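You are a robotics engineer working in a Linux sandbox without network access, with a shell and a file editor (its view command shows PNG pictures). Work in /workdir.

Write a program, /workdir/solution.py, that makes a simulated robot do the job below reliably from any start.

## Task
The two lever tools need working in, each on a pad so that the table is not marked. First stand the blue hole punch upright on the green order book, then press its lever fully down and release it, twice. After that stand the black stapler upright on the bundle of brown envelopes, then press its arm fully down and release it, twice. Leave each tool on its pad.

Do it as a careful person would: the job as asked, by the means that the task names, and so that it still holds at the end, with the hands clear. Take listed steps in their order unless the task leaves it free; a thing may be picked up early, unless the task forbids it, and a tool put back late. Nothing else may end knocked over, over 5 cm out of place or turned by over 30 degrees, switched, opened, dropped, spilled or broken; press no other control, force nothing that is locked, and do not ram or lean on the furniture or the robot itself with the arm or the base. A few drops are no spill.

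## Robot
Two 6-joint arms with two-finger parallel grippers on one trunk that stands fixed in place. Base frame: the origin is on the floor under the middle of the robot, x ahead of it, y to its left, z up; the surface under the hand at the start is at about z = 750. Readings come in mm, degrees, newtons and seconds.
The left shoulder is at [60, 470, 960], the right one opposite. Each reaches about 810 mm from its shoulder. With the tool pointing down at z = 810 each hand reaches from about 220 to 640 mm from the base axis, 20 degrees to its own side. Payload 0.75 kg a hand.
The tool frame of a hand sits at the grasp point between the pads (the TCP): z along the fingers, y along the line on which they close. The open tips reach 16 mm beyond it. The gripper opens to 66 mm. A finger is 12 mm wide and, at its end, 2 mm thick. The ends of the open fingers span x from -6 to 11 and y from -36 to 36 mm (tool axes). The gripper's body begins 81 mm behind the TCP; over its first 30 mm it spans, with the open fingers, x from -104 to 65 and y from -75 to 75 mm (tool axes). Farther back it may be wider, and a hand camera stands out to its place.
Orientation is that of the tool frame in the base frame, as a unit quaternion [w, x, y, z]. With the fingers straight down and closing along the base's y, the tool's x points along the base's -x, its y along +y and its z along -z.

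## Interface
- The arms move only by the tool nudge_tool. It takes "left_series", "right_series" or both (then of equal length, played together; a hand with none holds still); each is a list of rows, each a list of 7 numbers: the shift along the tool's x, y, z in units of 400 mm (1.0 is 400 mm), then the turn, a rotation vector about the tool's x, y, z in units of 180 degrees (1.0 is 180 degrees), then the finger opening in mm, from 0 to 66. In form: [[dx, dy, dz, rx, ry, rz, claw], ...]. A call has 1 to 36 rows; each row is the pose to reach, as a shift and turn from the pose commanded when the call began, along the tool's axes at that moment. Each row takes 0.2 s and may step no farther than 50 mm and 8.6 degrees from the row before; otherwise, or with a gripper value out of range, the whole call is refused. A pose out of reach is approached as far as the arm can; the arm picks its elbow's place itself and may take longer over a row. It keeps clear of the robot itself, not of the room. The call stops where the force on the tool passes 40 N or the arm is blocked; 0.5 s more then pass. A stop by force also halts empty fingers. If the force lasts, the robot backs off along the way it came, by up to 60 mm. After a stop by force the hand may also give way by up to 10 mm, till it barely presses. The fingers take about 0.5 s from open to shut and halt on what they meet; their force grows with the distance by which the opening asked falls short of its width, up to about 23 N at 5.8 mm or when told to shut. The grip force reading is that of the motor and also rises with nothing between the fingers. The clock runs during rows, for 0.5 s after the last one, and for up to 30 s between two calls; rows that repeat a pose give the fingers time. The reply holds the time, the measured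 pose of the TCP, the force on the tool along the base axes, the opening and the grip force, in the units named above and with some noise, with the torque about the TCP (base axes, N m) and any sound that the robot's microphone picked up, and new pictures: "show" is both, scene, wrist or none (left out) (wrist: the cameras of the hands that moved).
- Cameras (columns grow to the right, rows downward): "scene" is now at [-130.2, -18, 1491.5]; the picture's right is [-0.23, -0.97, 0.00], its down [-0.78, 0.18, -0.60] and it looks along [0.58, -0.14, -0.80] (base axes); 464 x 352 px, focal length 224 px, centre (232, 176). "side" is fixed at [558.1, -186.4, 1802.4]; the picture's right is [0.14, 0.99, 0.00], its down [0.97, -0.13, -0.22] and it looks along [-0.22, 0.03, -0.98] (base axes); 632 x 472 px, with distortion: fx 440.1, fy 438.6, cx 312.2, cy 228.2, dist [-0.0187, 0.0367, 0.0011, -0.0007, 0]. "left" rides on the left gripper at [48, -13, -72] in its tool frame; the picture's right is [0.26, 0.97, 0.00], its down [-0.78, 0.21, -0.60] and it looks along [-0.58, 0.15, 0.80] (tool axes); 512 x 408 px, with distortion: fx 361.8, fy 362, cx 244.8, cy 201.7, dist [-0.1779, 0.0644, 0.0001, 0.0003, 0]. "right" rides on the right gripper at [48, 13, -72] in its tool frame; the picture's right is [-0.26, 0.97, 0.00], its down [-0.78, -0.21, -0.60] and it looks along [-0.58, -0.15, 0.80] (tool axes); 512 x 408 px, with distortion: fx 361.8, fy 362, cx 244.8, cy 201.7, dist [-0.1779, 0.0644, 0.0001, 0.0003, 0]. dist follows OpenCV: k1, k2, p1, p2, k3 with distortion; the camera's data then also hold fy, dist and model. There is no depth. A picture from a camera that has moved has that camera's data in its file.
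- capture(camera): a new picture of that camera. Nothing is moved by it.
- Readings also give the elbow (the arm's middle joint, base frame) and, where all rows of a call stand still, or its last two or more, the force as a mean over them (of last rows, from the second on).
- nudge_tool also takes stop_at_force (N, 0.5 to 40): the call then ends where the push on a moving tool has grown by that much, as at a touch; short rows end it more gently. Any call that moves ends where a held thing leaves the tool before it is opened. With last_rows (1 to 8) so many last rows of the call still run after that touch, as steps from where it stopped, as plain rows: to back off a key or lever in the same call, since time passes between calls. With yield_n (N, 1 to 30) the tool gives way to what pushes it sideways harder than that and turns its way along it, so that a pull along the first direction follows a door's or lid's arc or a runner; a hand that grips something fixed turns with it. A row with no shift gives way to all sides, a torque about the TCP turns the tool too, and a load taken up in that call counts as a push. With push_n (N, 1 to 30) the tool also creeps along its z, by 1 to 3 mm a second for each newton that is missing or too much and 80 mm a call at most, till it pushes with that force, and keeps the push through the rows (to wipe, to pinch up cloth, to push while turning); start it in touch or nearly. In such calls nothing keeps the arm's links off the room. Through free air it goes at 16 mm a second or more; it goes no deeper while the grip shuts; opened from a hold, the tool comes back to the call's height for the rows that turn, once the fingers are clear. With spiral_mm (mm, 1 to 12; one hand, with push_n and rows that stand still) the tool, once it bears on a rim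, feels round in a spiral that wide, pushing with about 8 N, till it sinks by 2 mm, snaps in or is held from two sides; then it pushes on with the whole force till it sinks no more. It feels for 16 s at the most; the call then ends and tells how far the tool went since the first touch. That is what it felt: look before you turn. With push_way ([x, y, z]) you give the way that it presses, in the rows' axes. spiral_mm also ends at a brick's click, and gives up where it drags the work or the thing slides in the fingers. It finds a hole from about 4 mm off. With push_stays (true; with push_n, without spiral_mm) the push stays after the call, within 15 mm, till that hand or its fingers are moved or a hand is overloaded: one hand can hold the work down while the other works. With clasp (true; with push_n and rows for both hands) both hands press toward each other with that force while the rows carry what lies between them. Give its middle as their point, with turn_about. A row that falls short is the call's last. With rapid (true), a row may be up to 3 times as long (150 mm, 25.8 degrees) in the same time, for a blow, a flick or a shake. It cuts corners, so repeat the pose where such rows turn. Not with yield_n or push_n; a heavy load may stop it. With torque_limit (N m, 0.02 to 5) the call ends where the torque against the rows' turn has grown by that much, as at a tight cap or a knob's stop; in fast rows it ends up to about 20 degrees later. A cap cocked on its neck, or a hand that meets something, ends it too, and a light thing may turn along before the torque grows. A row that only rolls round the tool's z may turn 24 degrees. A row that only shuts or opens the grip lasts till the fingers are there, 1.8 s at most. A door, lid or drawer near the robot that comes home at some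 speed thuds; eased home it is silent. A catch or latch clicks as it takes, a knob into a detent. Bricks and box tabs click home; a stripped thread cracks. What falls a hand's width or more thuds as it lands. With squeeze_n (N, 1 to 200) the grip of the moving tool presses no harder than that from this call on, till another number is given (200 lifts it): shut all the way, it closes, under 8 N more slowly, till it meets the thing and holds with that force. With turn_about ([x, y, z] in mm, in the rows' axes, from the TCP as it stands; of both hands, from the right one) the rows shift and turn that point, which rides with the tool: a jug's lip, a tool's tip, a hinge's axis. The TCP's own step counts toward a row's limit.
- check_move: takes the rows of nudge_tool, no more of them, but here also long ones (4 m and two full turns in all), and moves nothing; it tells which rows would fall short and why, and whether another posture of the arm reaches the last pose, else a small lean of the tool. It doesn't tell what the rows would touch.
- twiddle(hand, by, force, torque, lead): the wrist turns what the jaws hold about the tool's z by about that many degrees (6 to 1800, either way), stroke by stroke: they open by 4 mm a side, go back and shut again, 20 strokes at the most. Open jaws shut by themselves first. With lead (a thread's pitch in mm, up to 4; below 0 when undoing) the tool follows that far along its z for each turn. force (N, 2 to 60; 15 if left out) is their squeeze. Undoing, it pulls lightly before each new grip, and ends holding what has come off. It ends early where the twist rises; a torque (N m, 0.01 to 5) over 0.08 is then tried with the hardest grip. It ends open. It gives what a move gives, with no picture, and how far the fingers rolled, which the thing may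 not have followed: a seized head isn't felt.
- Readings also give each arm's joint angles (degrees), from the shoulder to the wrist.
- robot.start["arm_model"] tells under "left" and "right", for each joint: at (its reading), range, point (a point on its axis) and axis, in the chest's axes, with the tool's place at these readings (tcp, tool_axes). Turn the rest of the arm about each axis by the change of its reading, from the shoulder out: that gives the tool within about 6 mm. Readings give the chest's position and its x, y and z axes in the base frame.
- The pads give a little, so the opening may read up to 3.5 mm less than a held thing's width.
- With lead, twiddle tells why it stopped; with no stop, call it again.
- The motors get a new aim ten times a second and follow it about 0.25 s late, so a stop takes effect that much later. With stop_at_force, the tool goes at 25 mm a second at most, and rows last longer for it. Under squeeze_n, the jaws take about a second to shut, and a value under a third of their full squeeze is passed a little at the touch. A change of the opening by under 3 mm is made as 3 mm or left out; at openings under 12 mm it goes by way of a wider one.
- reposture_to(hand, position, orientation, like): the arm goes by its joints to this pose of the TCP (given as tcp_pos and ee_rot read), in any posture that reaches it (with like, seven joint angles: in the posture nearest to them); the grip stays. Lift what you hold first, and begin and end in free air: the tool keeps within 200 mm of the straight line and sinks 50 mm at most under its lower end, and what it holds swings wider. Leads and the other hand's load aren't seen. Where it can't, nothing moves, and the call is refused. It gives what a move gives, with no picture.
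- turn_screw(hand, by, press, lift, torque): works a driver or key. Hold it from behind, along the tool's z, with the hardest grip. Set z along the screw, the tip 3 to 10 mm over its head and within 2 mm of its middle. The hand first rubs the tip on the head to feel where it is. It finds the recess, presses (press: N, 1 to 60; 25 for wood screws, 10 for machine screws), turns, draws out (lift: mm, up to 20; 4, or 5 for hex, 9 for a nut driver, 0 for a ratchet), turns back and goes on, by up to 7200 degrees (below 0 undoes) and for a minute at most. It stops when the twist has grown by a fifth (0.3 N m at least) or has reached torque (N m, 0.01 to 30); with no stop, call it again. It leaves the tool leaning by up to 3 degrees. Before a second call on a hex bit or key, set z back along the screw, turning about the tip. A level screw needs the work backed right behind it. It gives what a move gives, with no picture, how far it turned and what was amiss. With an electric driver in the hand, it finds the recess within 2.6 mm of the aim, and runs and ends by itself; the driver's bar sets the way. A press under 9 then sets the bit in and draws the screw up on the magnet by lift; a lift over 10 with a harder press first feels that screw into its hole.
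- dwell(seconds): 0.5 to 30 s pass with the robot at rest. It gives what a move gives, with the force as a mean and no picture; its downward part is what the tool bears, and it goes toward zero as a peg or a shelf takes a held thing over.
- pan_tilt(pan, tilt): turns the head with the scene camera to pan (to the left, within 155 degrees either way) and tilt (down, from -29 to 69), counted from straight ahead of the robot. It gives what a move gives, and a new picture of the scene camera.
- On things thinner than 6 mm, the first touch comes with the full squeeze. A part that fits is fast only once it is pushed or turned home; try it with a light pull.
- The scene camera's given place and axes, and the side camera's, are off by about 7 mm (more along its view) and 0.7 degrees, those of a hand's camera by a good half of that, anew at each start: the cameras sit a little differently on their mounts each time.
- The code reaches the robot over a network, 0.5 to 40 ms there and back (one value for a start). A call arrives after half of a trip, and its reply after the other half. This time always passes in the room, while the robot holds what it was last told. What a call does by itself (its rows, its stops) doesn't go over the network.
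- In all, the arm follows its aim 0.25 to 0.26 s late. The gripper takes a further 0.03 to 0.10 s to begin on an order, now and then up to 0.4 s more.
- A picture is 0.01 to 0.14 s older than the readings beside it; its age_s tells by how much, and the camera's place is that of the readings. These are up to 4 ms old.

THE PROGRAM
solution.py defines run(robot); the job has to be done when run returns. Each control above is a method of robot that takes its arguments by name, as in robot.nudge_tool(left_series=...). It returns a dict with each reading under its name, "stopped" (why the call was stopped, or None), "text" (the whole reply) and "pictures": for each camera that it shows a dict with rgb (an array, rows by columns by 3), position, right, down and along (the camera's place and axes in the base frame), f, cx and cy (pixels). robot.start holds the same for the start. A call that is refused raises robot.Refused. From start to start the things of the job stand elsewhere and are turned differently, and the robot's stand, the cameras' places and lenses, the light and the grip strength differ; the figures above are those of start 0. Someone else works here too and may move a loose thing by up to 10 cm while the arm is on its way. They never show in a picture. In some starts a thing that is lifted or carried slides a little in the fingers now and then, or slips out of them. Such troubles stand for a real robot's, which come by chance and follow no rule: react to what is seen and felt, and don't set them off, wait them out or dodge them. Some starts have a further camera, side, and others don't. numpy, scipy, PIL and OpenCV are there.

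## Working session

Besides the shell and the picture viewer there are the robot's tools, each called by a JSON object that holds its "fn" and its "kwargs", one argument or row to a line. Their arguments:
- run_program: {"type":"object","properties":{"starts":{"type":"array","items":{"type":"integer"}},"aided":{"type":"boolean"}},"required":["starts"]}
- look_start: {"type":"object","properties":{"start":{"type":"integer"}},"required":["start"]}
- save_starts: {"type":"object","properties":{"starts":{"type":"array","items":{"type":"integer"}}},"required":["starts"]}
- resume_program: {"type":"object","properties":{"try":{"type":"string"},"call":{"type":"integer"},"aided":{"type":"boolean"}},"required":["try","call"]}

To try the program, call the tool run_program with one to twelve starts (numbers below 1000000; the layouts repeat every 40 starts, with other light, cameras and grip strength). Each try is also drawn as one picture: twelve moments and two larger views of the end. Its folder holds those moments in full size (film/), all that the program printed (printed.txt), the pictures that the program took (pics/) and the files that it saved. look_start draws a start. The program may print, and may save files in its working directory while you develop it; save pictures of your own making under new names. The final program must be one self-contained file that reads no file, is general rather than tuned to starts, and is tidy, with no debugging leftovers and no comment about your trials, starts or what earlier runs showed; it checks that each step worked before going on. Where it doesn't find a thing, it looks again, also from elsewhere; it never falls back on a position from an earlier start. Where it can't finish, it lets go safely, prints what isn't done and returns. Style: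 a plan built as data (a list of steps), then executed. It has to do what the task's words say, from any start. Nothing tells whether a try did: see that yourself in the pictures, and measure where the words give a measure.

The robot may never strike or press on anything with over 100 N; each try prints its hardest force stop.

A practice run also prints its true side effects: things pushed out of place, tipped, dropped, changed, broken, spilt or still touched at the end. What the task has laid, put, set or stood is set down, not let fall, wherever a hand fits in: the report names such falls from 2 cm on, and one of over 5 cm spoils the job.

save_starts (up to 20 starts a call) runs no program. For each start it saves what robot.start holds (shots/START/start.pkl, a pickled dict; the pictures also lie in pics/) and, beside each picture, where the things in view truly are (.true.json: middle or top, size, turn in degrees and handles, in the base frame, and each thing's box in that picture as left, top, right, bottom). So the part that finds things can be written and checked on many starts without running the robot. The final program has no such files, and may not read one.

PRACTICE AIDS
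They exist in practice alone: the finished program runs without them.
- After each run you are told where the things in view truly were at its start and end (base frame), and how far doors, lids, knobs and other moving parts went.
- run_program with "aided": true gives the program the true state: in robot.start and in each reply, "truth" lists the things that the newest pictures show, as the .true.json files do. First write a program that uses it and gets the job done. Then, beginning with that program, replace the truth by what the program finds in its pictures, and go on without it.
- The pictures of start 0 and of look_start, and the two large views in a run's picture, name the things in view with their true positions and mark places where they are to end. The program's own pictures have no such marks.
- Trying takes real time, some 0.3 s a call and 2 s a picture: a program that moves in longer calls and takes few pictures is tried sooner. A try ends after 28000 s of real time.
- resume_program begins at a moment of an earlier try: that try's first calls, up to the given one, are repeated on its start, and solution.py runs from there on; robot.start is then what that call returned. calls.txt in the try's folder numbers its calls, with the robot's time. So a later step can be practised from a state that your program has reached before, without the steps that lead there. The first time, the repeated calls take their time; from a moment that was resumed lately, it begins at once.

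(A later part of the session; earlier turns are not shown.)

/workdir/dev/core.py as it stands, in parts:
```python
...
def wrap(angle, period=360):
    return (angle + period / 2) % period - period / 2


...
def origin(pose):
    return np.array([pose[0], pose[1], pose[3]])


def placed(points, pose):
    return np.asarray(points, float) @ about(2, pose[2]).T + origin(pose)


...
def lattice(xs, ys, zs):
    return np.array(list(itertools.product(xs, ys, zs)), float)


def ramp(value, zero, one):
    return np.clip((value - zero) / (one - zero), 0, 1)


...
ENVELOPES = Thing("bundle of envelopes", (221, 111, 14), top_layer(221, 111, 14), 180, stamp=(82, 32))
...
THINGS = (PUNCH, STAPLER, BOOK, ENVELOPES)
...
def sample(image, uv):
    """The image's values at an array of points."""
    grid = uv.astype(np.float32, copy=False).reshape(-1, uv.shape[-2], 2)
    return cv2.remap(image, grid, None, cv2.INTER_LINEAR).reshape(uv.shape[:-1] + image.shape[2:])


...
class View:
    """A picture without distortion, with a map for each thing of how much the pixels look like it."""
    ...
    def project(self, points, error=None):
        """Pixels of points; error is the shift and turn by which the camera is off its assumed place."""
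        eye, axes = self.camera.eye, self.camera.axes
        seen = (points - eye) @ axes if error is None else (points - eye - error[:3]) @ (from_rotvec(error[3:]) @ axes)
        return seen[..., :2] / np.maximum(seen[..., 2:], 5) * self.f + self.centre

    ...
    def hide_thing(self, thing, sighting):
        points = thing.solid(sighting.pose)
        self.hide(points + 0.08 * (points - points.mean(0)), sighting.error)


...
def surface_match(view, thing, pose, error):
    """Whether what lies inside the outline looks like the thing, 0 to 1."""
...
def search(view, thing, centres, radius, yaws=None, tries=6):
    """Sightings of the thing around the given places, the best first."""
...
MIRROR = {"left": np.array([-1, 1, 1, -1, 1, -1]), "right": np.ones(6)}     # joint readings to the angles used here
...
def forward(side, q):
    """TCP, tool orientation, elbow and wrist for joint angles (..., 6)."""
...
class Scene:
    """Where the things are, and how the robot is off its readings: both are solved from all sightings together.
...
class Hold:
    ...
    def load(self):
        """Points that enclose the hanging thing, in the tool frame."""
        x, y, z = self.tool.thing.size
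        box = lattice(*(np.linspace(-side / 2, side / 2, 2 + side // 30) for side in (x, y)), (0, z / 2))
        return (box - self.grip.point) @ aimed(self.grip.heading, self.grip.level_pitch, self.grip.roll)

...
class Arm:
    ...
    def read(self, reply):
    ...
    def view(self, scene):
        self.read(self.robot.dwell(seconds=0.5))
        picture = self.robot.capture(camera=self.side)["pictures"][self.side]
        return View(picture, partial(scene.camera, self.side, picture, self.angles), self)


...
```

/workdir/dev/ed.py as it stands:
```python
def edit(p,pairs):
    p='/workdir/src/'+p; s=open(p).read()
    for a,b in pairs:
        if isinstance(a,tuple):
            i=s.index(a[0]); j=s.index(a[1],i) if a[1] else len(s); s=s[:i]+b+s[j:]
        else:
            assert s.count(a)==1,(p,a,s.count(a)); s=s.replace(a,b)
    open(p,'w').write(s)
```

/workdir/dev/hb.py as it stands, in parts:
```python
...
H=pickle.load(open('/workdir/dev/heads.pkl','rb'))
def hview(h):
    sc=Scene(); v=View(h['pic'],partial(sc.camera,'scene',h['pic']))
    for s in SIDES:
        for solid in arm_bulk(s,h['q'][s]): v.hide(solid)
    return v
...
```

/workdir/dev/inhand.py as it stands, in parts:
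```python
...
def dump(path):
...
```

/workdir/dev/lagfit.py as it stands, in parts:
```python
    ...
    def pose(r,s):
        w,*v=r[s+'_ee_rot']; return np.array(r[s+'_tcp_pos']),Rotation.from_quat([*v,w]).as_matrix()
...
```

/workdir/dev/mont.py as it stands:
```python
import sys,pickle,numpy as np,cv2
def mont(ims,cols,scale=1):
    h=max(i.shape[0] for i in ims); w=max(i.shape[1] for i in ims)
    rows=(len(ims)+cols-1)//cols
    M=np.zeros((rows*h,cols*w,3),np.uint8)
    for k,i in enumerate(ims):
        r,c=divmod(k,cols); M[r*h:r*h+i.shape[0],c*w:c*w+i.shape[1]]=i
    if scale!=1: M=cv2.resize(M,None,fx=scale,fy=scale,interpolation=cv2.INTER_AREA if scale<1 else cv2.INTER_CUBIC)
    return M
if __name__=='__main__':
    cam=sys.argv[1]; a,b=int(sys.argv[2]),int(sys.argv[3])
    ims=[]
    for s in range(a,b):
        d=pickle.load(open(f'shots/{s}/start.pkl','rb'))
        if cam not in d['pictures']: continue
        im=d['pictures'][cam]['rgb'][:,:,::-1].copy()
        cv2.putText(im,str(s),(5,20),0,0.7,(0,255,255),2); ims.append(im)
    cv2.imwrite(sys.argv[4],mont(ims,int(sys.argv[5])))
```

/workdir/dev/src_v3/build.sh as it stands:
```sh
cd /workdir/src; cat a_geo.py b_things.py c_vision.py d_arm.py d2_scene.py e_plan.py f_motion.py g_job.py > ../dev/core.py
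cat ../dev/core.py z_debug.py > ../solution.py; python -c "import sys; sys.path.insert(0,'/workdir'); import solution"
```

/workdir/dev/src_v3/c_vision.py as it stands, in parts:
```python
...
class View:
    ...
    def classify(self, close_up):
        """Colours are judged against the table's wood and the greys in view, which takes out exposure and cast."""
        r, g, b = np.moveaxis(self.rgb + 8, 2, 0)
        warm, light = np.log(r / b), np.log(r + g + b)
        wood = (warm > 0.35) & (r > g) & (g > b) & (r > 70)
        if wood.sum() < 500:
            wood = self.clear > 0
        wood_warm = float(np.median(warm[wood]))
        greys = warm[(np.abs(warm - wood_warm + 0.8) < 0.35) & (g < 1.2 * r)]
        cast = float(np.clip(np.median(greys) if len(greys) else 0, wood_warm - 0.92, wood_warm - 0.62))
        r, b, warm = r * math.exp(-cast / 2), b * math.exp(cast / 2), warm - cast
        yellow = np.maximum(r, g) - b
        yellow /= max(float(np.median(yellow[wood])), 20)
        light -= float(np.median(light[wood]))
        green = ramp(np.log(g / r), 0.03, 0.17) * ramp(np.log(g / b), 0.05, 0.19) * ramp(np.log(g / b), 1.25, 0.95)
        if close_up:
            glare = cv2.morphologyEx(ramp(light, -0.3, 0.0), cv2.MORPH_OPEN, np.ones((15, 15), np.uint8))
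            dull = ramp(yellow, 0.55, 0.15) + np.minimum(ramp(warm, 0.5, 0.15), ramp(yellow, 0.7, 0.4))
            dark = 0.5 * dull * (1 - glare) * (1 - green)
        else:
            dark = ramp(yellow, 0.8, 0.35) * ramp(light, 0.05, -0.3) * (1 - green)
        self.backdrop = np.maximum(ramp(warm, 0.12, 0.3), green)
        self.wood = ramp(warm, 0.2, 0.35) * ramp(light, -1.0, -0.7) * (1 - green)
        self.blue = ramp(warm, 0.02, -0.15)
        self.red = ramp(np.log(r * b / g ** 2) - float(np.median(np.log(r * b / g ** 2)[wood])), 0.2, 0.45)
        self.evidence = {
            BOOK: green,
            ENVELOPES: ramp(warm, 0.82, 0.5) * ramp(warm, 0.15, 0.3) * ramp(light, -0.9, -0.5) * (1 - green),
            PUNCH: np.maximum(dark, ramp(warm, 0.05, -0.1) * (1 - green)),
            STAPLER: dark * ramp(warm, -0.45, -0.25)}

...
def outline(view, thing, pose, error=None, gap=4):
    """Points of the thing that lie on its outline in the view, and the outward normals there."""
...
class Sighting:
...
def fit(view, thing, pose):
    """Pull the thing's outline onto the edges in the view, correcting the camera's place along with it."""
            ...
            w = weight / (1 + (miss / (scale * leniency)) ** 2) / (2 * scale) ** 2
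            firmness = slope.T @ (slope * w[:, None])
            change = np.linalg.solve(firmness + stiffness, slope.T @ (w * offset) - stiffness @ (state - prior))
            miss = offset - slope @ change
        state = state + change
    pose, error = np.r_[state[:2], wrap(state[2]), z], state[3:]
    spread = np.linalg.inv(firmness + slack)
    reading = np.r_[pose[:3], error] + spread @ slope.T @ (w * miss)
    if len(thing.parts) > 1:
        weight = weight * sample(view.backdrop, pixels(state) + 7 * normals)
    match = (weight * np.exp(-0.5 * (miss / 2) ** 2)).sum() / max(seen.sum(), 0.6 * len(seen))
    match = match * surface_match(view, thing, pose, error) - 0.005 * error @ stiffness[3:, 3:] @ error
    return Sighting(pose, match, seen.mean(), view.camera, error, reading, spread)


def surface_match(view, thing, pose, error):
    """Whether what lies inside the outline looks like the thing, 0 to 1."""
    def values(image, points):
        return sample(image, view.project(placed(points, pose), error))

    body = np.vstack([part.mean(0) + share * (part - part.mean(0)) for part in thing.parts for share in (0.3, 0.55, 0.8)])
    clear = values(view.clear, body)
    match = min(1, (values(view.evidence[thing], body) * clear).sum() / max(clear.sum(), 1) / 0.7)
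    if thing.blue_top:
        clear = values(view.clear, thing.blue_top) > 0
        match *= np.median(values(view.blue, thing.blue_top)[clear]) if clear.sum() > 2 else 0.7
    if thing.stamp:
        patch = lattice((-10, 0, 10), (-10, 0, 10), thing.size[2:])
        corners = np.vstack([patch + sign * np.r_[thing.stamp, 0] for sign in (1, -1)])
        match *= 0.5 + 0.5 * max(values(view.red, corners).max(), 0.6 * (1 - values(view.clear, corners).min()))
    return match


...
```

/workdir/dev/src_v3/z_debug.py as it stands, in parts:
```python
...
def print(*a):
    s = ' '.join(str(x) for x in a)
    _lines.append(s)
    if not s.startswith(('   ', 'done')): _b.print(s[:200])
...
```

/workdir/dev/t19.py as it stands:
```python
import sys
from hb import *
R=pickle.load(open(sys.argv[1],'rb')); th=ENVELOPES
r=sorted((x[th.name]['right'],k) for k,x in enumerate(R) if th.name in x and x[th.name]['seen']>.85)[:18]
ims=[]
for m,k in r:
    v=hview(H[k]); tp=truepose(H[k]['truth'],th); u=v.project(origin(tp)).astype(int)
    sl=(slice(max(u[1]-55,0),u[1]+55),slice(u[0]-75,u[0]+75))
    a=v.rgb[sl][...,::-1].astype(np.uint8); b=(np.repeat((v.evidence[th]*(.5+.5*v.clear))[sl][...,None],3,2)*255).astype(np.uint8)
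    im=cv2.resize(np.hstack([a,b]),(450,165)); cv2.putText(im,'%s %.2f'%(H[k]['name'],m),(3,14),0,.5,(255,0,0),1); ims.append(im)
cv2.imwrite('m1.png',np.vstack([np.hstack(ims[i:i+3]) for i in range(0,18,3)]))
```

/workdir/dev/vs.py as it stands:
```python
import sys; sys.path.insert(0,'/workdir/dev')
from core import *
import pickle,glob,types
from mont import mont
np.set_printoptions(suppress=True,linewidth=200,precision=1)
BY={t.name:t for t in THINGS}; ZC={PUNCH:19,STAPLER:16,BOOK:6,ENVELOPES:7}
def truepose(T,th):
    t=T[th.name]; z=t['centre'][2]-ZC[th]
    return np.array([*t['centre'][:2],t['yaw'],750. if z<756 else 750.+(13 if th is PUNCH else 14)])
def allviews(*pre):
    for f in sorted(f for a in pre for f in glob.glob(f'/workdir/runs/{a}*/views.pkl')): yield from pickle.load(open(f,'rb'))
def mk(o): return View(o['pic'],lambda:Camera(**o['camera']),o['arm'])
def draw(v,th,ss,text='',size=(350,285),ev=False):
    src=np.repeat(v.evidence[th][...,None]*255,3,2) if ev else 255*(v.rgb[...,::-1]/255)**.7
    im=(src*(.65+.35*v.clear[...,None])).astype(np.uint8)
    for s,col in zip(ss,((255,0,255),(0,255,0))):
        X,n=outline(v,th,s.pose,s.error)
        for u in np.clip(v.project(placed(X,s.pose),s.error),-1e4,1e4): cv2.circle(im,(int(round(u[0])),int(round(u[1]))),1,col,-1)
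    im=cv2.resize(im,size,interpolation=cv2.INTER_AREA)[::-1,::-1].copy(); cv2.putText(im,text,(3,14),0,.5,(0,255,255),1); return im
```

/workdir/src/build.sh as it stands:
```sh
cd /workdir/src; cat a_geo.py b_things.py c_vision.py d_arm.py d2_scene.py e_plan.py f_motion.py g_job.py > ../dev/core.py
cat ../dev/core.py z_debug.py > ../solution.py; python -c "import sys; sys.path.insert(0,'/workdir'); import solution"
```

View /workdir/dev/m1.png

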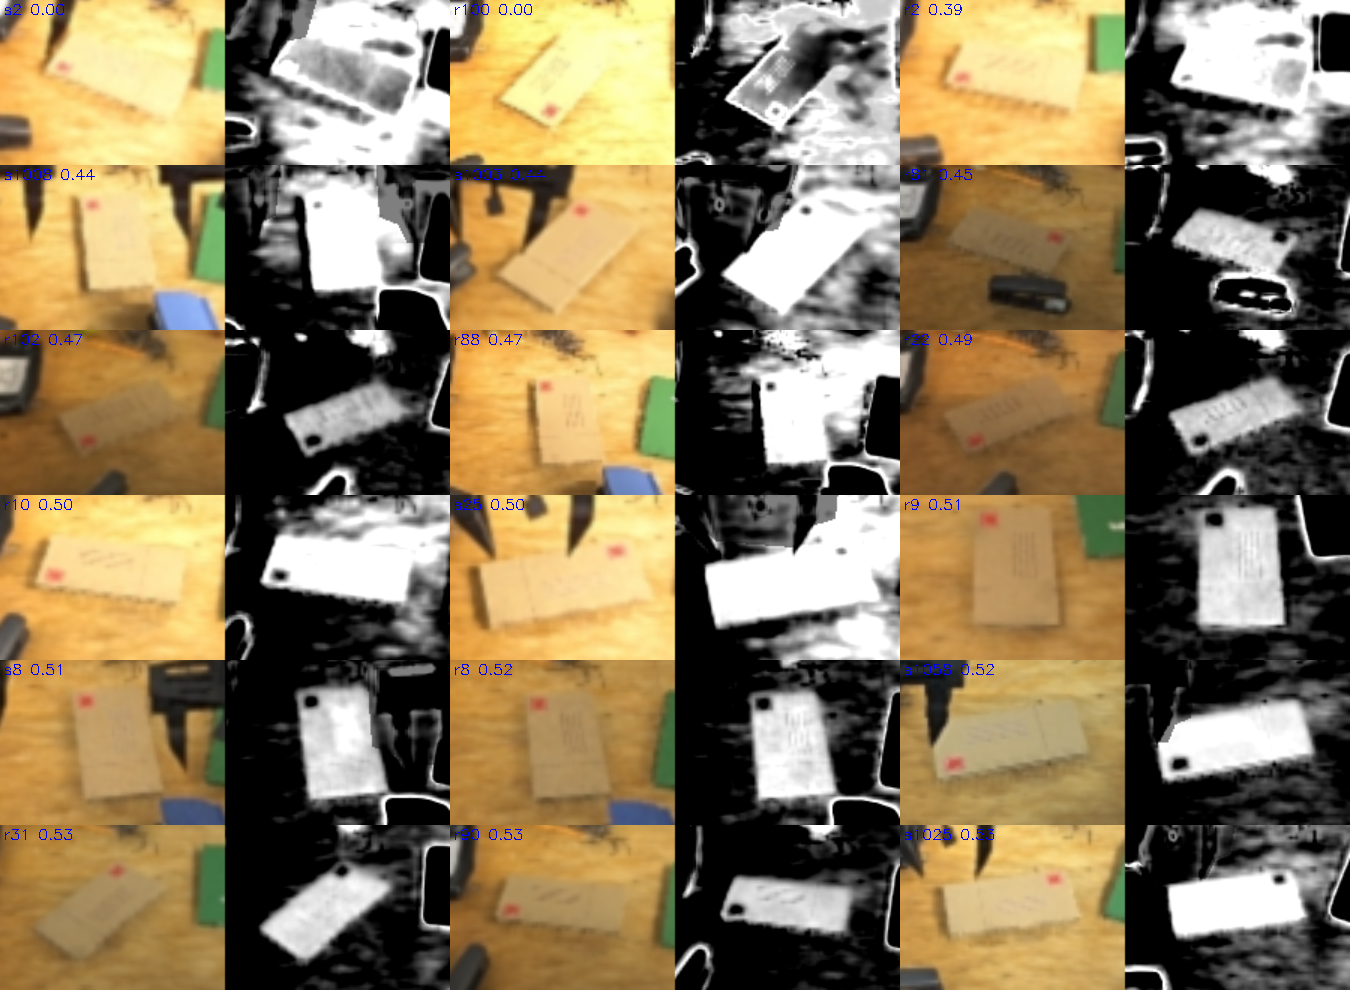

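```bash
cd /workdir/dev; cat > t20.py <<'E'
from hb import *
R=pickle.load(open('hb0.pkl','rb')); th=ENVELOPES
inner=lattice(np.linspace(-95,95,12),np.linspace(-42,42,6),(14,))
ring=np.array([[x,y,0] for x in np.arange(-150,151,10) for y in np.arange(-100,101,10) if abs(x)>135 or abs(y)>80])
rows=[]
for k,x in enumerate(R):
    x=x.get(th.name)
    if not x or x['seen']<.7 or x['at']<.15: continue
    v=hview(H[k]); f=lambda P,im:sample(im,v.project(placed(P,x['pose']),x['error']))
    r,g,b=np.moveaxis(v.rgb+8,2,0); warm=np.log(r/b); wood=(warm>.35)&(r>g)&(g>b)&(r>70)
    F=np.dstack([np.log(r/g),np.log(g/b),np.log(g),np.log(r*b/g**2)]).astype(np.float32)
    a=f(inner,F)[f(inner,v.clear)>0]; w=f(ring,F)[(f(ring,v.clear)>0)&(f(ring,v.wood)>.5)]
    st=max((np.median(f(lattice((-4,0,4),(-4,0,4),(14,))+[sx*82+dx,sx*32+dy,0],F)[:,3])) for sx in(1,-1) for dx in(-6,0,6) for dy in(-6,0,6))
    rows.append((H[k]['name'],np.r_[np.median(a,0)[:3],np.median(w,0)[:3],np.percentile(w[:,1],10),np.median(F[wood],0)[:3],st-np.median(a,0)[3],(r[wood]>255).mean()]))
print(len(rows),'env rg gb g | ring rg gb g, gb10 | wood rg gb g | stamp clip')
A=np.array([r for n,r in rows]); print((np.percentile(A,[0,5,50,95,100],axis=0)*100).round())
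for n,r in sorted(rows,key=lambda x:-x[1][-1])[:14]: print(n,(r*100).round())
d=A[:,8]-A[:,1]; print('wood gb - env gb',np.percentile(d,[0,5,50,95,100])*100,'ring-env',np.percentile(A[:,4]-A[:,1],[0,5,50,95,100])*100,'ring10-env',np.percentile(A[:,6]-A[:,1],[0,5,50,95,100])*100)
E
python t20.py
```

```text
122 env rg gb g | ring rg gb g, gb10 | wood rg gb g | stamp clip
[[  0.  28. 464.   8.  45. 446.  37.  19.  49. 437.  14.   0.]
 [ 11.  30. 486.  16.  53. 476.  44.  23.  52. 447.  35.   0.]
 [ 18.  37. 517.  27.  62. 508.  54.  29.  59. 482.  52.   0.]
 [ 24.  43. 545.  34.  70. 535.  60.  37.  64. 512.  67.  29.]
 [ 38.  54. 557.  46.  78. 548.  70.  41.  68. 520.  71.  51.]]
s1028 [  5.  39. 552.  14.  60. 541.  49.  25.  59. 520.  49.  51.]
r2 [  7.  33. 550.  16.  53. 540.  42.  26.  53. 520.  43.  45.]
r100 [  0.  35. 557.   8.  61. 548.  46.  26.  60. 512.  41.  40.]
s25 [ 15.  35. 540.  21.  57. 533.  39.  25.  54. 512.  46.  37.]
s2 [  5.  30. 552.   9.  45. 548.  39.  30.  58. 505.  35.  35.]
r25 [ 17.  37. 537.  24.  60. 532.  41.  26.  57. 516.  48.  33.]
r10 [ 12.  35. 545.  16.  57. 541.  44.  25.  56. 517.  48.  29.]
s1038 [ 11.  30. 546.  22.  57. 532.  44.  28.  58. 510.  46.  28.]
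r118 [ 11.  30. 545.  19.  59. 533.  42.  22.  51. 518.  46.  25.]
r88 [ 18.  39. 536.  21.  58. 533.  44.  29.  59. 496.  35.  23.]
r98 [ 23.  39. 527.  32.  66. 516.  56.  31.  59. 507.  57.  19.]
s1053 [ 19.  34. 533.  27.  60. 521.  53.  28.  56. 507.  60.  17.]
r23 [ 21.  42. 530.  26.  64. 529.  58.  31.  63. 493.  33.  15.]
r14 [ 19.  44. 530.  27.  68. 517.  56.  27.  60. 506.  54.  15.]
wood gb - env gb [ 6.2 17.6 20.8 27.1 29.3] ring-env [15.5 19.5 25.2 30.  34.2] ring10-env [ 3.9  9.1 16.  19.2 21.4]
```

```bash
cd /workdir/dev; python - <<'E'
from ed import edit
edit('c_vision.py',[
("        r, g, b = np.moveaxis(self.rgb + 8, 2, 0)\n",
 "        r, g, b = np.moveaxis(self.rgb + 8, 2, 0)\n        r = r + ramp(r, 248, 258) * np.maximum(g * (g / b) ** 0.45 - r, 0)      # restores red that is clipped\n"),
("            ENVELOPES: ramp(warm, 0.82, 0.5) * ramp(warm, 0.15, 0.3) * ramp(light, -0.9, -0.5) * (1 - green),\n",
 "            ENVELOPES: ramp(warm, 0.82, 0.5) * ramp(warm, 0.15, 0.3) * ramp(light, -0.9, -0.5) * ramp(g, 268, 256) * (1 - green),\n"),
("    body = np.vstack([part.mean(0) + share * (part - part.mean(0)) for part in thing.parts for share in (0.3, 0.55, 0.8)])\n",
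 "    body = np.vstack([part.mean(0) + [along, across, (along + across) / 2] * (part - part.mean(0))\n                      for part in thing.parts for along, across in itertools.product((0.15, 0.5, 0.8), repeat=2)])\n"),
])
E
python - <<'E'
import re
p='/workdir/src/c_vision.py'; s=open(p).read()
a=s.index("    body = np.vstack([part.mean(0) + [along"); b=s.index("    clear = values(view.clear, body)")
s=s[:a]+'''    if len(thing.parts) > 1:
        body = np.vstack([part.mean(0) + share * (part - part.mean(0)) for part in thing.parts for share in (0.3, 0.55, 0.8)])
    else:
        body = lattice(np.linspace(-0.42, 0.42, 9), np.linspace(-0.42, 0.42, 9), (1,)) * thing.size
'''+s[b:]
open(p,'w').write(s)
E
sh ../src/build.sh; time python hb.py hb1.pkl bund; python t19.py hb1.pkl; grep -h -B2 "^   inspect" ../runs/01[4-7]*/debug.txt | grep -E "look (order|bundle)" | awk '{for(i=1;i<=NF;i++) if ($i ~ /\]$/) {print $2, $(i+1); break}}' | sort -k2n | head -20 | tr '\n' ';'; grep -h "^   inspect" ../runs/01[4-7]*/debug.txt | wc -l
```

```text
bundle of envelopes 184 visible 100 right pct [18. 45. 51. 56. 60.] wrong pct [20. 34. 36. 45.]
  missed [('s2', 18, 17)]
  fooled []
bundle 0.02;bundle 0.03;bundle 0.2;bundle 0.29;bundle 0.31;bundle 0.32;bundle 0.33;bundle 0.34;bundle 0.36;bundle 0.4;order 0.9;91
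real	2m19.477s
user	4m17.466s
sys	0m7.450s
```

View /workdir/dev/m1.png

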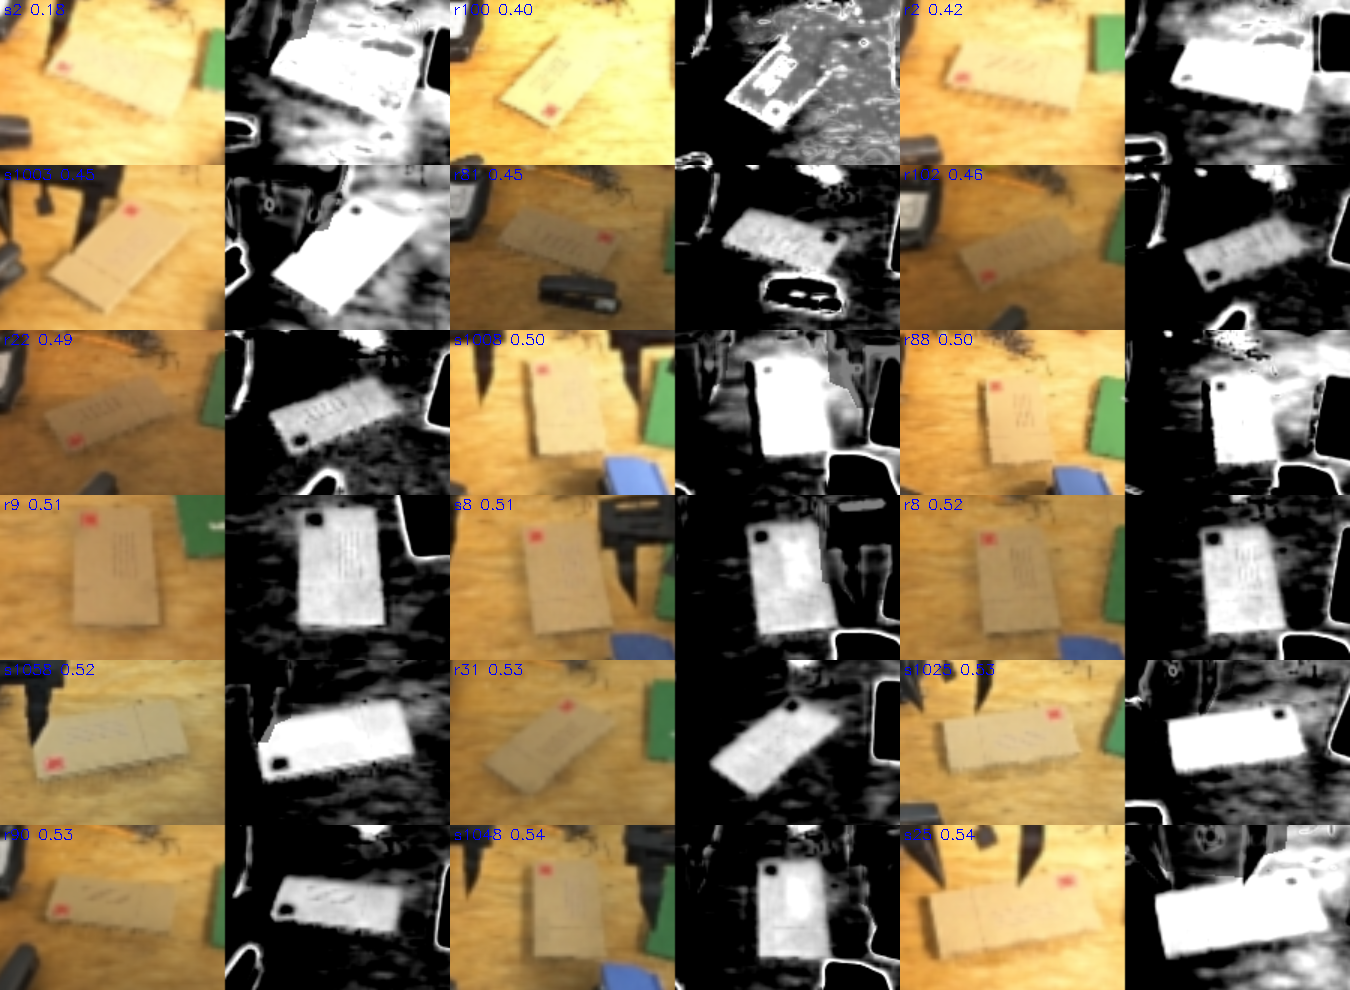

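```bash
cd /workdir/dev; python - <<'E'
from ed import edit
edit('c_vision.py',[
("            ENVELOPES: ramp(warm, 0.82, 0.5) * ramp(warm, 0.15, 0.3) * ramp(light, -0.9, -0.5) * ramp(g, 268, 256) * (1 - green),\n",
 "            ENVELOPES: 1.5 * ramp(warm, 0.82, 0.34) * ramp(warm, 0.15, 0.3) * exposed * (1 - green),\n"),
("        self.backdrop = ","        exposed = ramp(light, -0.9, -0.5) * ramp(g, 268, 256)\n        self.backdrop = "),
])
E
sh ../src/build.sh; python hb.py hb2.pkl bund; cat > t21.py <<'E'
import sys
from hb import *
R=pickle.load(open(sys.argv[1],'rb')); th=[t for t in THINGS if t.name[:4]==sys.argv[2]][0]
r=sorted((-x[th.name]['wrong'],k) for k,x in enumerate(R) if th.name in x)[:15]
ims=[]
for m,k in r:
    v=hview(H[k]); p=R[k][th.name]['wpose']; s=fit(v,th,p); u=np.clip(v.project(origin(p)).astype(int),(75,55),(850,640))
    X,n=outline(v,th,s.pose,s.error); a=v.rgb[...,::-1].astype(np.uint8).copy()
    for w in v.project(placed(X,s.pose),s.error): cv2.circle(a,(int(w[0]),int(w[1])),0,(255,0,255),-1)
    sl=(slice(u[1]-55,u[1]+55),slice(u[0]-75,u[0]+75))
    b=(np.repeat((np.minimum(v.evidence[th]/1.5,1)*(.5+.5*v.clear))[sl][...,None],3,2)*255).astype(np.uint8)
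    im=cv2.resize(np.hstack([a[sl],b]),(450,165)); cv2.putText(im,'%s %.2f (%.2f) %d,%d'%(H[k]['name'],-m,R[k][th.name]['right'],p[0],p[1]),(3,14),0,.5,(255,255,0),1); ims.append(im)
cv2.imwrite('m1.png',np.vstack([np.hstack(ims[i:i+3]) for i in range(0,15,3)]))
E
python t21.py hb2.pkl bund
```

```text
bundle of envelopes 184 visible 100 right pct [35. 49. 53. 57. 60.] wrong pct [24. 36. 39. 48.]
  missed []
  fooled [('s1000', 0, 36), ('s1005', 0, 35), ('s1041', 18, 35), ('s31', 21, 33)]
```

View /workdir/dev/m1.png

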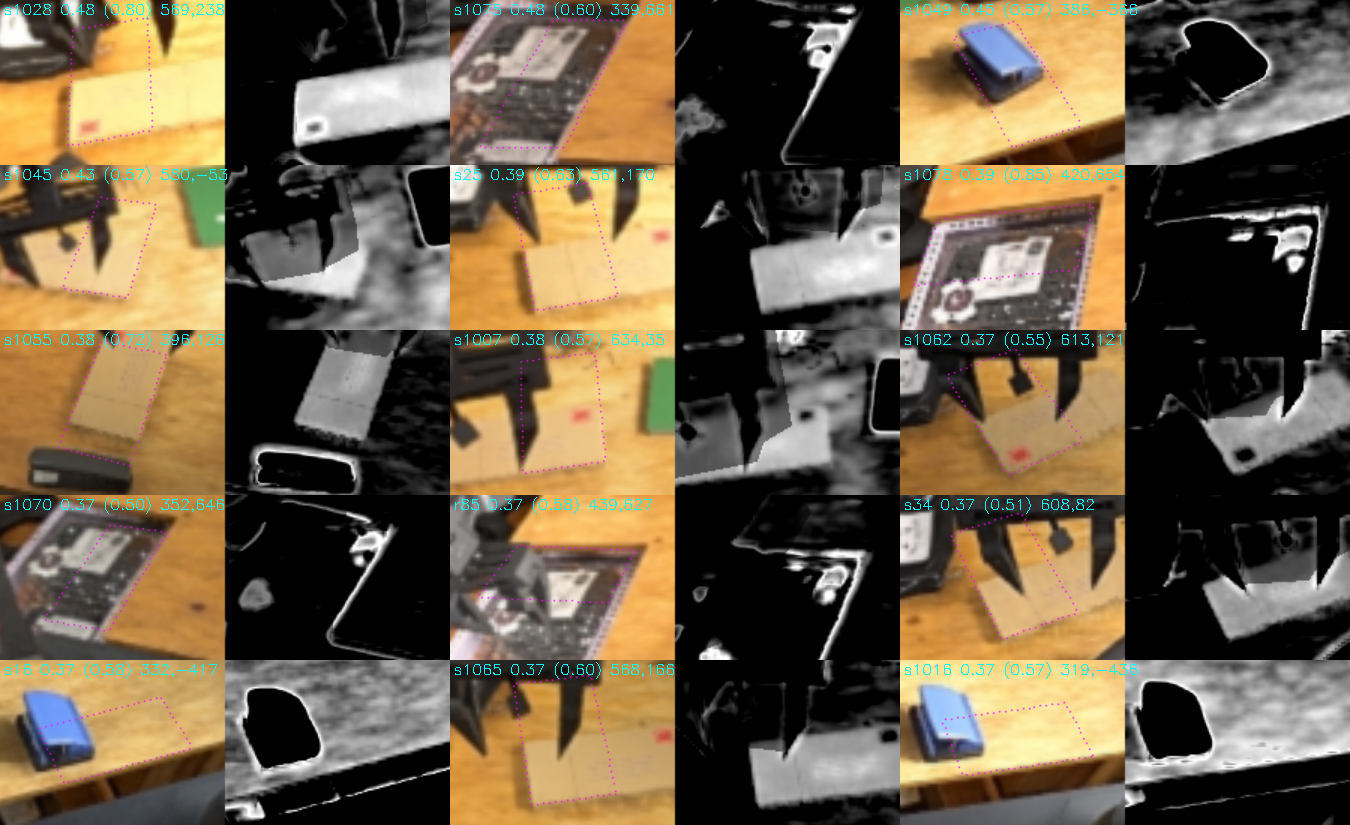

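```bash
cd /workdir/dev; (cd src_v3; cat a_geo.py b_things.py c_vision.py d_arm.py d2_scene.py e_plan.py f_motion.py g_job.py > ../core_v3.py); cat > hands.py <<'E'
# collects hand pictures from the logs, with the truth
import sys; sys.path.insert(0,'/workdir/dev')
import pickle,glob,re,numpy as np
from core import MIRROR
out=[]
for f in sorted(glob.glob('/workdir/runs/01[2-9]_*/log.pkl')):
    n=f.split('/')[-2]; L=pickle.load(open(f,'rb')); D=open(f.replace('log.pkl','debug.txt')).read().split('   PIC call ')
    after={int(d.split()[0]):d for d in D[1:]}
    for i,(name,kw,r) in enumerate(L[:330]):
        if name=='capture' and r.get('truth'):
            side=kw['camera']; p=L[i-1][2]; lines=after[i].split('\n')[1:]
            what=lines[0].split('[')[0].strip() if lines else ''
            out.append(dict(name='%s_%s/%d'%(n[:3],n.split('start')[1],i),side=side,pic=r['pictures'][side],what=what,inspect=any('   inspect' in l for l in lines),
                 angles=np.delete(p[side+'_joint angles'],2)*MIRROR[side],tcp=np.array(p[side+'_tcp_pos']),width=p[side+'_gripper_width'],truth={t['name']:t for t in r['truth']}))
sel=[o for o in out if o['what'].startswith('look bundle') or o['what'].startswith('look order') or o['inspect'] or o['what'].startswith('look') and (o['pic']['rgb'][...,0]>250).mean()>.25]
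pickle.dump(sel,open('hands.pkl','wb')); print(len(out),len(sel))
E
python hands.py; cat > hv.py <<'E'
import sys,importlib,pickle,types,math; sys.path.insert(0,'/workdir/dev')
import numpy as np, cv2, multiprocessing as mp
from functools import partial
C=importlib.import_module(sys.argv[1]); V=pickle.load(open('/workdir/dev/hands.pkl','rb'))
BY={t.name:t for t in C.THINGS}; ZC={'hole punch':19,'stapler':16,'order book':6,'bundle of envelopes':7}
def tp(T,n):
    t=T[n]; z=t['centre'][2]-ZC[n]
    return np.array([*t['centre'][:2],t['yaw'],750. if z<756 else 750.+(13 if n[0]=='h' else 14)])
def mk(o):
    sc=C.Scene(); arm=types.SimpleNamespace(p=o['tcp'],R=C.forward(o['side'],o['angles'])[1],width=o['width'])
    return C.View(o['pic'],partial(sc.camera,o['side'],o['pic'],o['angles']),arm)
def near(v,o,n,radius=40):
    th=BY[n]; p=tp(o['truth'],n); ss=C.search(v,th,[C.origin(p)],radius,tries=4)+[C.fit(v,th,p)]
    ok=lambda s:math.dist(s.pose[:2],p[:2])<42 and abs(C.wrap(s.pose[2]-p[2],180))<15
    return max((s for s in ss if ok(s)),key=lambda s:s.match,default=None),max([s.match for s in ss if not ok(s)]+[0])
def one(k):
    cv2.setNumThreads(1); o=V[k]; v=mk(o); out=[]; n=o['what'][5:]
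    if n not in o['truth'] or o['name'].startswith('017_100') and int(o['name'].split('/')[1])>170 and n[0]!='s': return out
    clip=(o['pic']['rgb'][...,0]>250).mean()
    s,w=near(v,o,n,128 if n[0]=='b' else 40); out.append((n,o['name'],s.match if s else 0,w,clip,k))
    if o['inspect'] and s:
        v.hide_thing(BY[n],s); m='order book' if n[0]=='h' else 'bundle of envelopes'
        if m in o['truth'] and math.dist(tp(o['truth'],m)[:2],s.pose[:2])<80:
            s,w=near(v,o,m); out.append(('under '+m,o['name'],s.match if s else 0,w,clip,k))
    return out
if __name__=='__main__':
    with mp.Pool(2) as P: R=sum(P.map(one,range(len(V)),chunksize=4),[])
    pickle.dump(R,open('hv_%s.pkl'%sys.argv[1],'wb'))
    for n in sorted({r[0] for r in R}):
        r=[x for x in R if x[0]==n]
        print(n,len(r),'right',(np.percentile([x[2] for x in r],[0,3,10,25,50])*100).round(),'wrong',(np.percentile([x[3] for x in r],[50,90,100])*100).round(),'clipped',sum(x[4]>.25 for x in r),(np.percentile([x[2] for x in r if x[4]>.25]or[0],[0,25,50])*100).round())
        print('    ',' '.join('%s:%d'%(x[1],x[2]*100) for x in sorted(r,key=lambda x:x[2])[:6]))
E
time python hv.py core_v3
```

```text
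1212 309
bundle of envelopes 47 right [ 0. 32. 40. 52. 60.] wrong [25. 33. 39.] clipped 2 [57. 58. 58.]
     017_100/127:0 016_81/114:30 017_94/148:34 016_82/134:36 014_28/111:36 016_90/126:42
hole punch 59 right [43. 59. 66. 70. 75.] wrong [35. 45. 73.] clipped 18 [47. 71. 79.]
     014_19/70:42 017_94/17:46 014_9/65:62 016_87/82:64 016_88/54:64 016_87/42:65
order book 42 right [80. 82. 87. 91. 94.] wrong [47. 54. 65.] clipped 2 [89. 90. 91.]
     015_38/9:79 017_118/9:81 017_100/16:83 014_9/9:86 017_89/9:87 015_35/10:88
stapler 59 right [18. 32. 43. 53. 71.] wrong [17. 27. 50.] clipped 17 [18. 45. 54.]
     016_84/198:18 017_100/264:31 017_100/194:32 016_83/161:38 017_100/197:38 016_91/180:41
under bundle of envelopes 43 right [31. 33. 36. 42. 55.] wrong [12. 24. 44.] clipped 2 [33. 38. 43.]
     016_83/161:31 016_88/158:32 017_89/218:33 017_118/209:34 017_103/165:35 017_93/191:36
under order book 47 right [57. 65. 69. 83. 91.] wrong [34. 63. 68.] clipped 6 [69. 79. 82.]
     015_29/51:56 015_30/51:65 017_104/223:65 017_104/52:66 014_26/50:68 016_82/67:68
real	0m32.963s
user	0m57.066s
sys	0m4.488s
```

```bash
cd /workdir/dev; time python hv.py core
```

```text
bundle of envelopes 47 right [ 0. 42. 53. 62. 72.] wrong [28. 38. 44.] clipped 2 [77. 81. 85.]
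     017_100/127:0 016_81/114:39 017_94/148:46 016_82/134:49 017_89/129:52 014_28/111:53
hole punch 59 right [43. 60. 67. 70. 75.] wrong [35. 44. 73.] clipped 18 [54. 70. 79.]
     014_19/70:42 017_94/17:53 014_9/65:62 016_88/54:63 016_87/82:63 017_89/64:66
order book 42 right [80. 82. 87. 91. 94.] wrong [48. 54. 65.] clipped 2 [90. 91. 92.]
     015_38/9:79 017_118/9:81 017_100/16:83 014_9/9:86 017_89/9:87 015_35/10:88
stapler 59 right [19. 33. 40. 54. 71.] wrong [17. 30. 50.] clipped 17 [19. 44. 68.]
     016_84/198:18 017_100/264:32 017_100/194:33 016_83/161:35 016_91/180:38 017_100/197:39
under bundle of envelopes 43 right [38. 40. 44. 51. 62.] wrong [14. 30. 33.] clipped 2 [49. 51. 52.]
     016_83/161:37 015_33/243:38 015_29/205:41 017_103/165:42 017_89/218:43 017_93/191:43
under order book 47 right [57. 66. 69. 83. 91.] wrong [37. 67. 70.] clipped 6 [69. 79. 82.]
     015_29/51:56 017_104/223:65 015_30/51:65 017_104/52:66 016_82/67:68 014_26/50:68
real	0m33.602s
user	0m57.835s
sys	0m4.939s
```

```bash
cd /workdir/dev; cat > t22.py <<'E'
import sys; sys.argv=[sys.argv[0],'core']+sys.argv[1:]
from hv import *
from vs import draw
R=sorted((r for r in pickle.load(open('hv_core.pkl','rb')) if r[0]==sys.argv[2]),key=lambda r:r[2])[:8]; ims=[]
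for r in R:
    o=V[r[5]]; v=mk(o); th=BY[r[0]]; s,w=near(v,o,r[0])
    sm=C.surface_match(v,th,s.pose,s.error)
    ims+= [draw(v,th,[s],'%s %.2f surf %.2f'%(o['name'],s.match,sm),(330,268)),draw(v,th,[],'',(330,268),ev=True)]
cv2.imwrite('m1.png',np.vstack([np.hstack(ims[i:i+4]) for i in range(0,16,4)]))
E
python t22.py stapler
```

```text
(no output)
```

View /workdir/dev/m1.png

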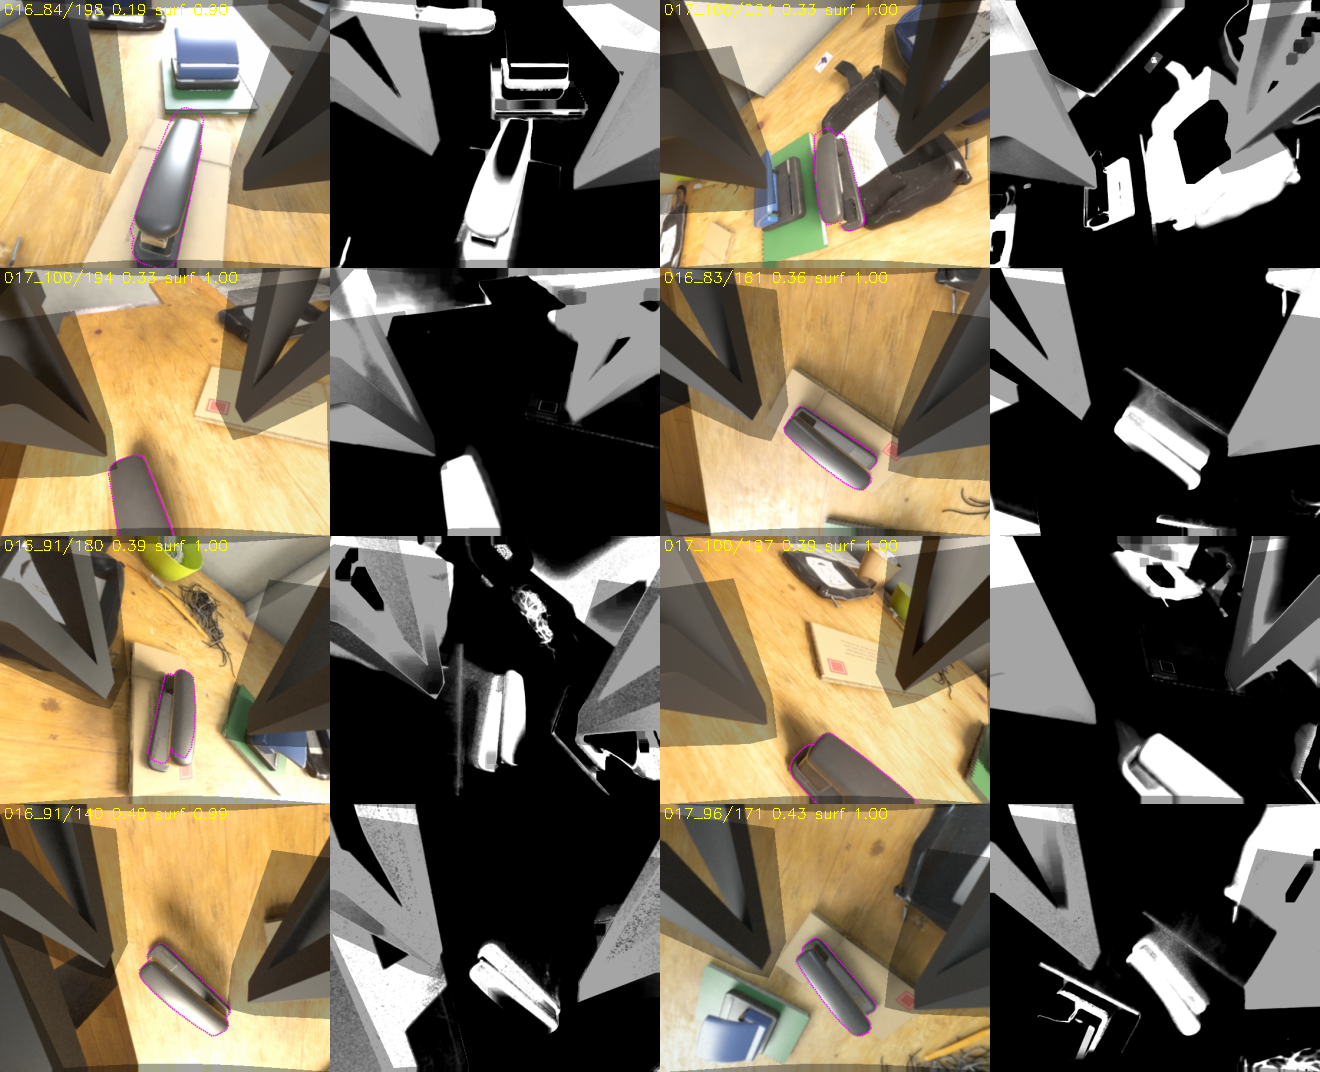

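```bash
cd /workdir/dev; sed -n '/done: stand the stapler/,$p' ../runs/017_start118/debug.txt | grep -E "press|thud|look stapler|PIC" | sed -E 's/ +/ /g; s/hole [^|]*\|//' | cut -c1-100 | head -75
```

```text
 PIC call 157 ['left']  orde 514,-110,756 -91 t0 | stap 526,128,780 -16 t0 | bund 521,124,757 163 t0
 look stapler [529. 133. -16. 764.] 0.64 [0.64, 0.52, 0.52, 0.45, 0.33, 0.64] 0.86
 press [ 0.2 0.4 11.5] [0.2 0.4 0.5] 5.7 0.4 8
 press [0.3 0.2 8.7] [0.4 0.2 0.7] 5.8 0.6 8
 press [-0.9 0.9 4.9] [-0.8 0.7 -0.1] 4.8 -0.1 6
 press [-0.9 0.9 2. ] [-0.9 0.9 0. ] 4.6 0.0 5
 press [-0.2 0.3 -0.7] [-0.2 0.3 0.3] 5.0 0.2 7
 press [ 0.2 -0.2 -3.2] [ 0.3 -0.3 0.8] 8.2 0.6 10
 press [-0.6 0.1 -6.1] [-0.5 -0. 0.9] 7.5 0.7 9
 press [-1. 0.1 -8.8] [-0.8 -0.1 1.2] 4.1 0.9 15
 press [ -1.4 0.5 -10.2] [-1.2 0.3 2.8] 7.0 2.3 11
 press [ -1.4 0.2 -11.3] [-0.4 -0.4 4.7] 8.8 3.7 9
 press [ -1.9 0.4 -14.4] [-0.2 -0.6 4.6] 9.6 3.6 10
 !! call 172 nudge_tool 197.3 ['heard: thud'] 
 press [ -1.9 0.4 -16.8] [ 0.7 -0.8 5.2] 12.8 4.1 16
 press [ -1.5 0.2 -17. ] [ 1.8 -1.3 8. ] 16.2 6.4 23
 press [ -1.3 -0. -17.2] [ 2.7 -2. 10.8] 17.7 8.6 24
 press [ -0.9 -0.3 -17.2] [ 3.8 -2.8 13.8] 19.4 11.0 24
 press [ -0.5 -0.6 -17.3] [ 4.8 -3.6 16.7] 21.5 13.3 25
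 pressed 8.5 -17.3 13.3 21.5 25 True
done: press the stapler a first time
 PIC call 181 ['left']  orde 514,-110,756 -91 t0 | stap 529,126,780 -16 t0 | bund 522,123,757 163 t0
 look stapler [532. 132. -16. 764.] 0.65 [0.65, 0.51, 0.51, 0.44, 0.35, 0.65] 0.92
 press [-0.3 0.6 10.7] [-0.3 0.6 -0.3] 4.2 -0.3 5
 press [-0.5 0.6 7.7] [-0.5 0.6 -0.3] 5.2 -0.3 8
 press [-0.2 0.6 4.8] [-0.2 0.6 -0.2] 5.0 -0.2 6
 press [0.5 0.1 2.4] [0.5 0.1 0.4] 5.7 0.3 8
 press [ 0. 0.5 -0.7] [0.1 0.4 0.3] 5.1 0.2 7
 press [ 0. 0.3 -3.4] [0.1 0.3 0.6] 6.3 0.5 10
 press [ 0.3 -0.2 -4.9] [ 0.4 -0.3 2.1] 7.0 1.7 7
 press [-0.7 0.3 -8.7] [ 0.2 -0.1 1.3] 8.2 1.0 11
 press [ -0.3 -0.3 -11.4] [-0. -0.5 1.6] 5.9 1.2 18
 press [ -0.5 -0.6 -14.7] [ 0.6 -1. 1.3] 5.3 1.0 10
 press [ 0.4 -1.2 -14.4] [ 0.7 -1.4 4.6] 5.4 3.7 28
 !! call 196 nudge_tool 222.2 ['heard: thud'] 
 press [ 0. -1. -17.] [ 1. -1.7 5. ] 11.7 4.0 16
 press [ 0.2 -1.1 -17.3] [ 1.9 -2.1 7.7] 15.3 6.1 24
 press [ 0.4 -1.3 -17.4] [ 2.8 -2.8 10.6] 17.4 8.4 25
 press [ 0.7 -1.2 -17.5] [ 3.8 -3.2 13.5] 18.5 10.8 26
 press [ 0.9 -1.4 -17.6] [ 4.7 -3.9 16.4] 19.2 13.1 25
 pressed 2.9 -17.6 13.1 19.2 25 True
setback (press the stapler a second time): the lever of the stapler went 2 mm, not 14
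 PIC call 204 233.1 ['scene']  orde 514,-110,756 -91 t0 | stap 533,124,780 -16 t0 | bund 525,121,757
 PIC call 209 ['left']  orde 514,-110,756 -91 t0 | stap 533,124,780 -16 t0 | bund 525,121,757 163 t0
 look stapler [536. 130. -16. 764.] 0.49 [0.35, 0.31, 0.31, 0.2, 0.11, 0.49] 1.0
 PIC call 212 ['left']  orde 514,-110,756 -91 t0 | stap 533,124,780 -16 t0 | bund 525,121,757 163 t0
 look stapler [535. 129. -16. 764.] 0.76 [0.75, 0.61, 0.6, 0.12, 0.07, 0.76] 0.86
 press [ 1.1 0.8 11. ] [ 1.1 0.8 -0. ] 6.2 -0.0 7
 press [1.2 0.6 7.3] [ 1.2 0.6 -0.7] 5.4 -0.5 7
 press [0.7 1. 3. ] [ 0.7 1. -2. ] 4.9 -1.5 5
 press [1. 0.7 1.2] [ 1. 0.7 -0.8] 5.4 -0.6 7
 press [ 1. 0.7 -1.4] [ 1. 0.7 -0.4] 6.4 -0.3 7
 press [ 1.3 0.3 -3.8] [1.3 0.3 0.2] 7.2 0.1 9
 press [ 1. 0.4 -5.1] [1.1 0.3 1.9] 7.3 1.4 9
 press [ 0.8 0.7 -7.1] [1.7 0.3 2.9] 8.0 2.2 9
 press [ -0.2 0.9 -10.5] [1.4 0.1 2.5] 8.0 1.9 10
 press [ -0.3 1. -12.2] [2.2 0. 3.8] 8.5 2.9 10
 press [ -0.9 1.1 -14.4] [ 2.4 -0.3 4.6] 9.2 3.5 11
 !! call 227 nudge_tool 265.8 ['heard: thud'] 
 press [ -1.2 1.4 -15.9] [ 2.9 -0.3 6.1] 9.6 4.6 11
 press [ -0.9 1.1 -16.3] [ 4. -1. 8.7] 15.6 6.6 21
 press [ -0.6 0.4 -16.5] [ 5.1 -2.3 11.5] 17.5 8.8 22
 press [ -0.3 0.2 -16.5] [ 6.2 -3. 14.5] 19.4 11.0 23
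 press [ -0.1 -0.1 -16.5] [ 7.1 -3.8 17.5] 20.8 13.3 24
 pressed 12.6 -16.5 13.3 20.8 24 True
done: press the stapler a second time
 PIC call 235 276.6 ['scene']  orde 514,-110,756 -91 t0 | stap 533,124,780 -16 t0 | bund 525,122,757
```

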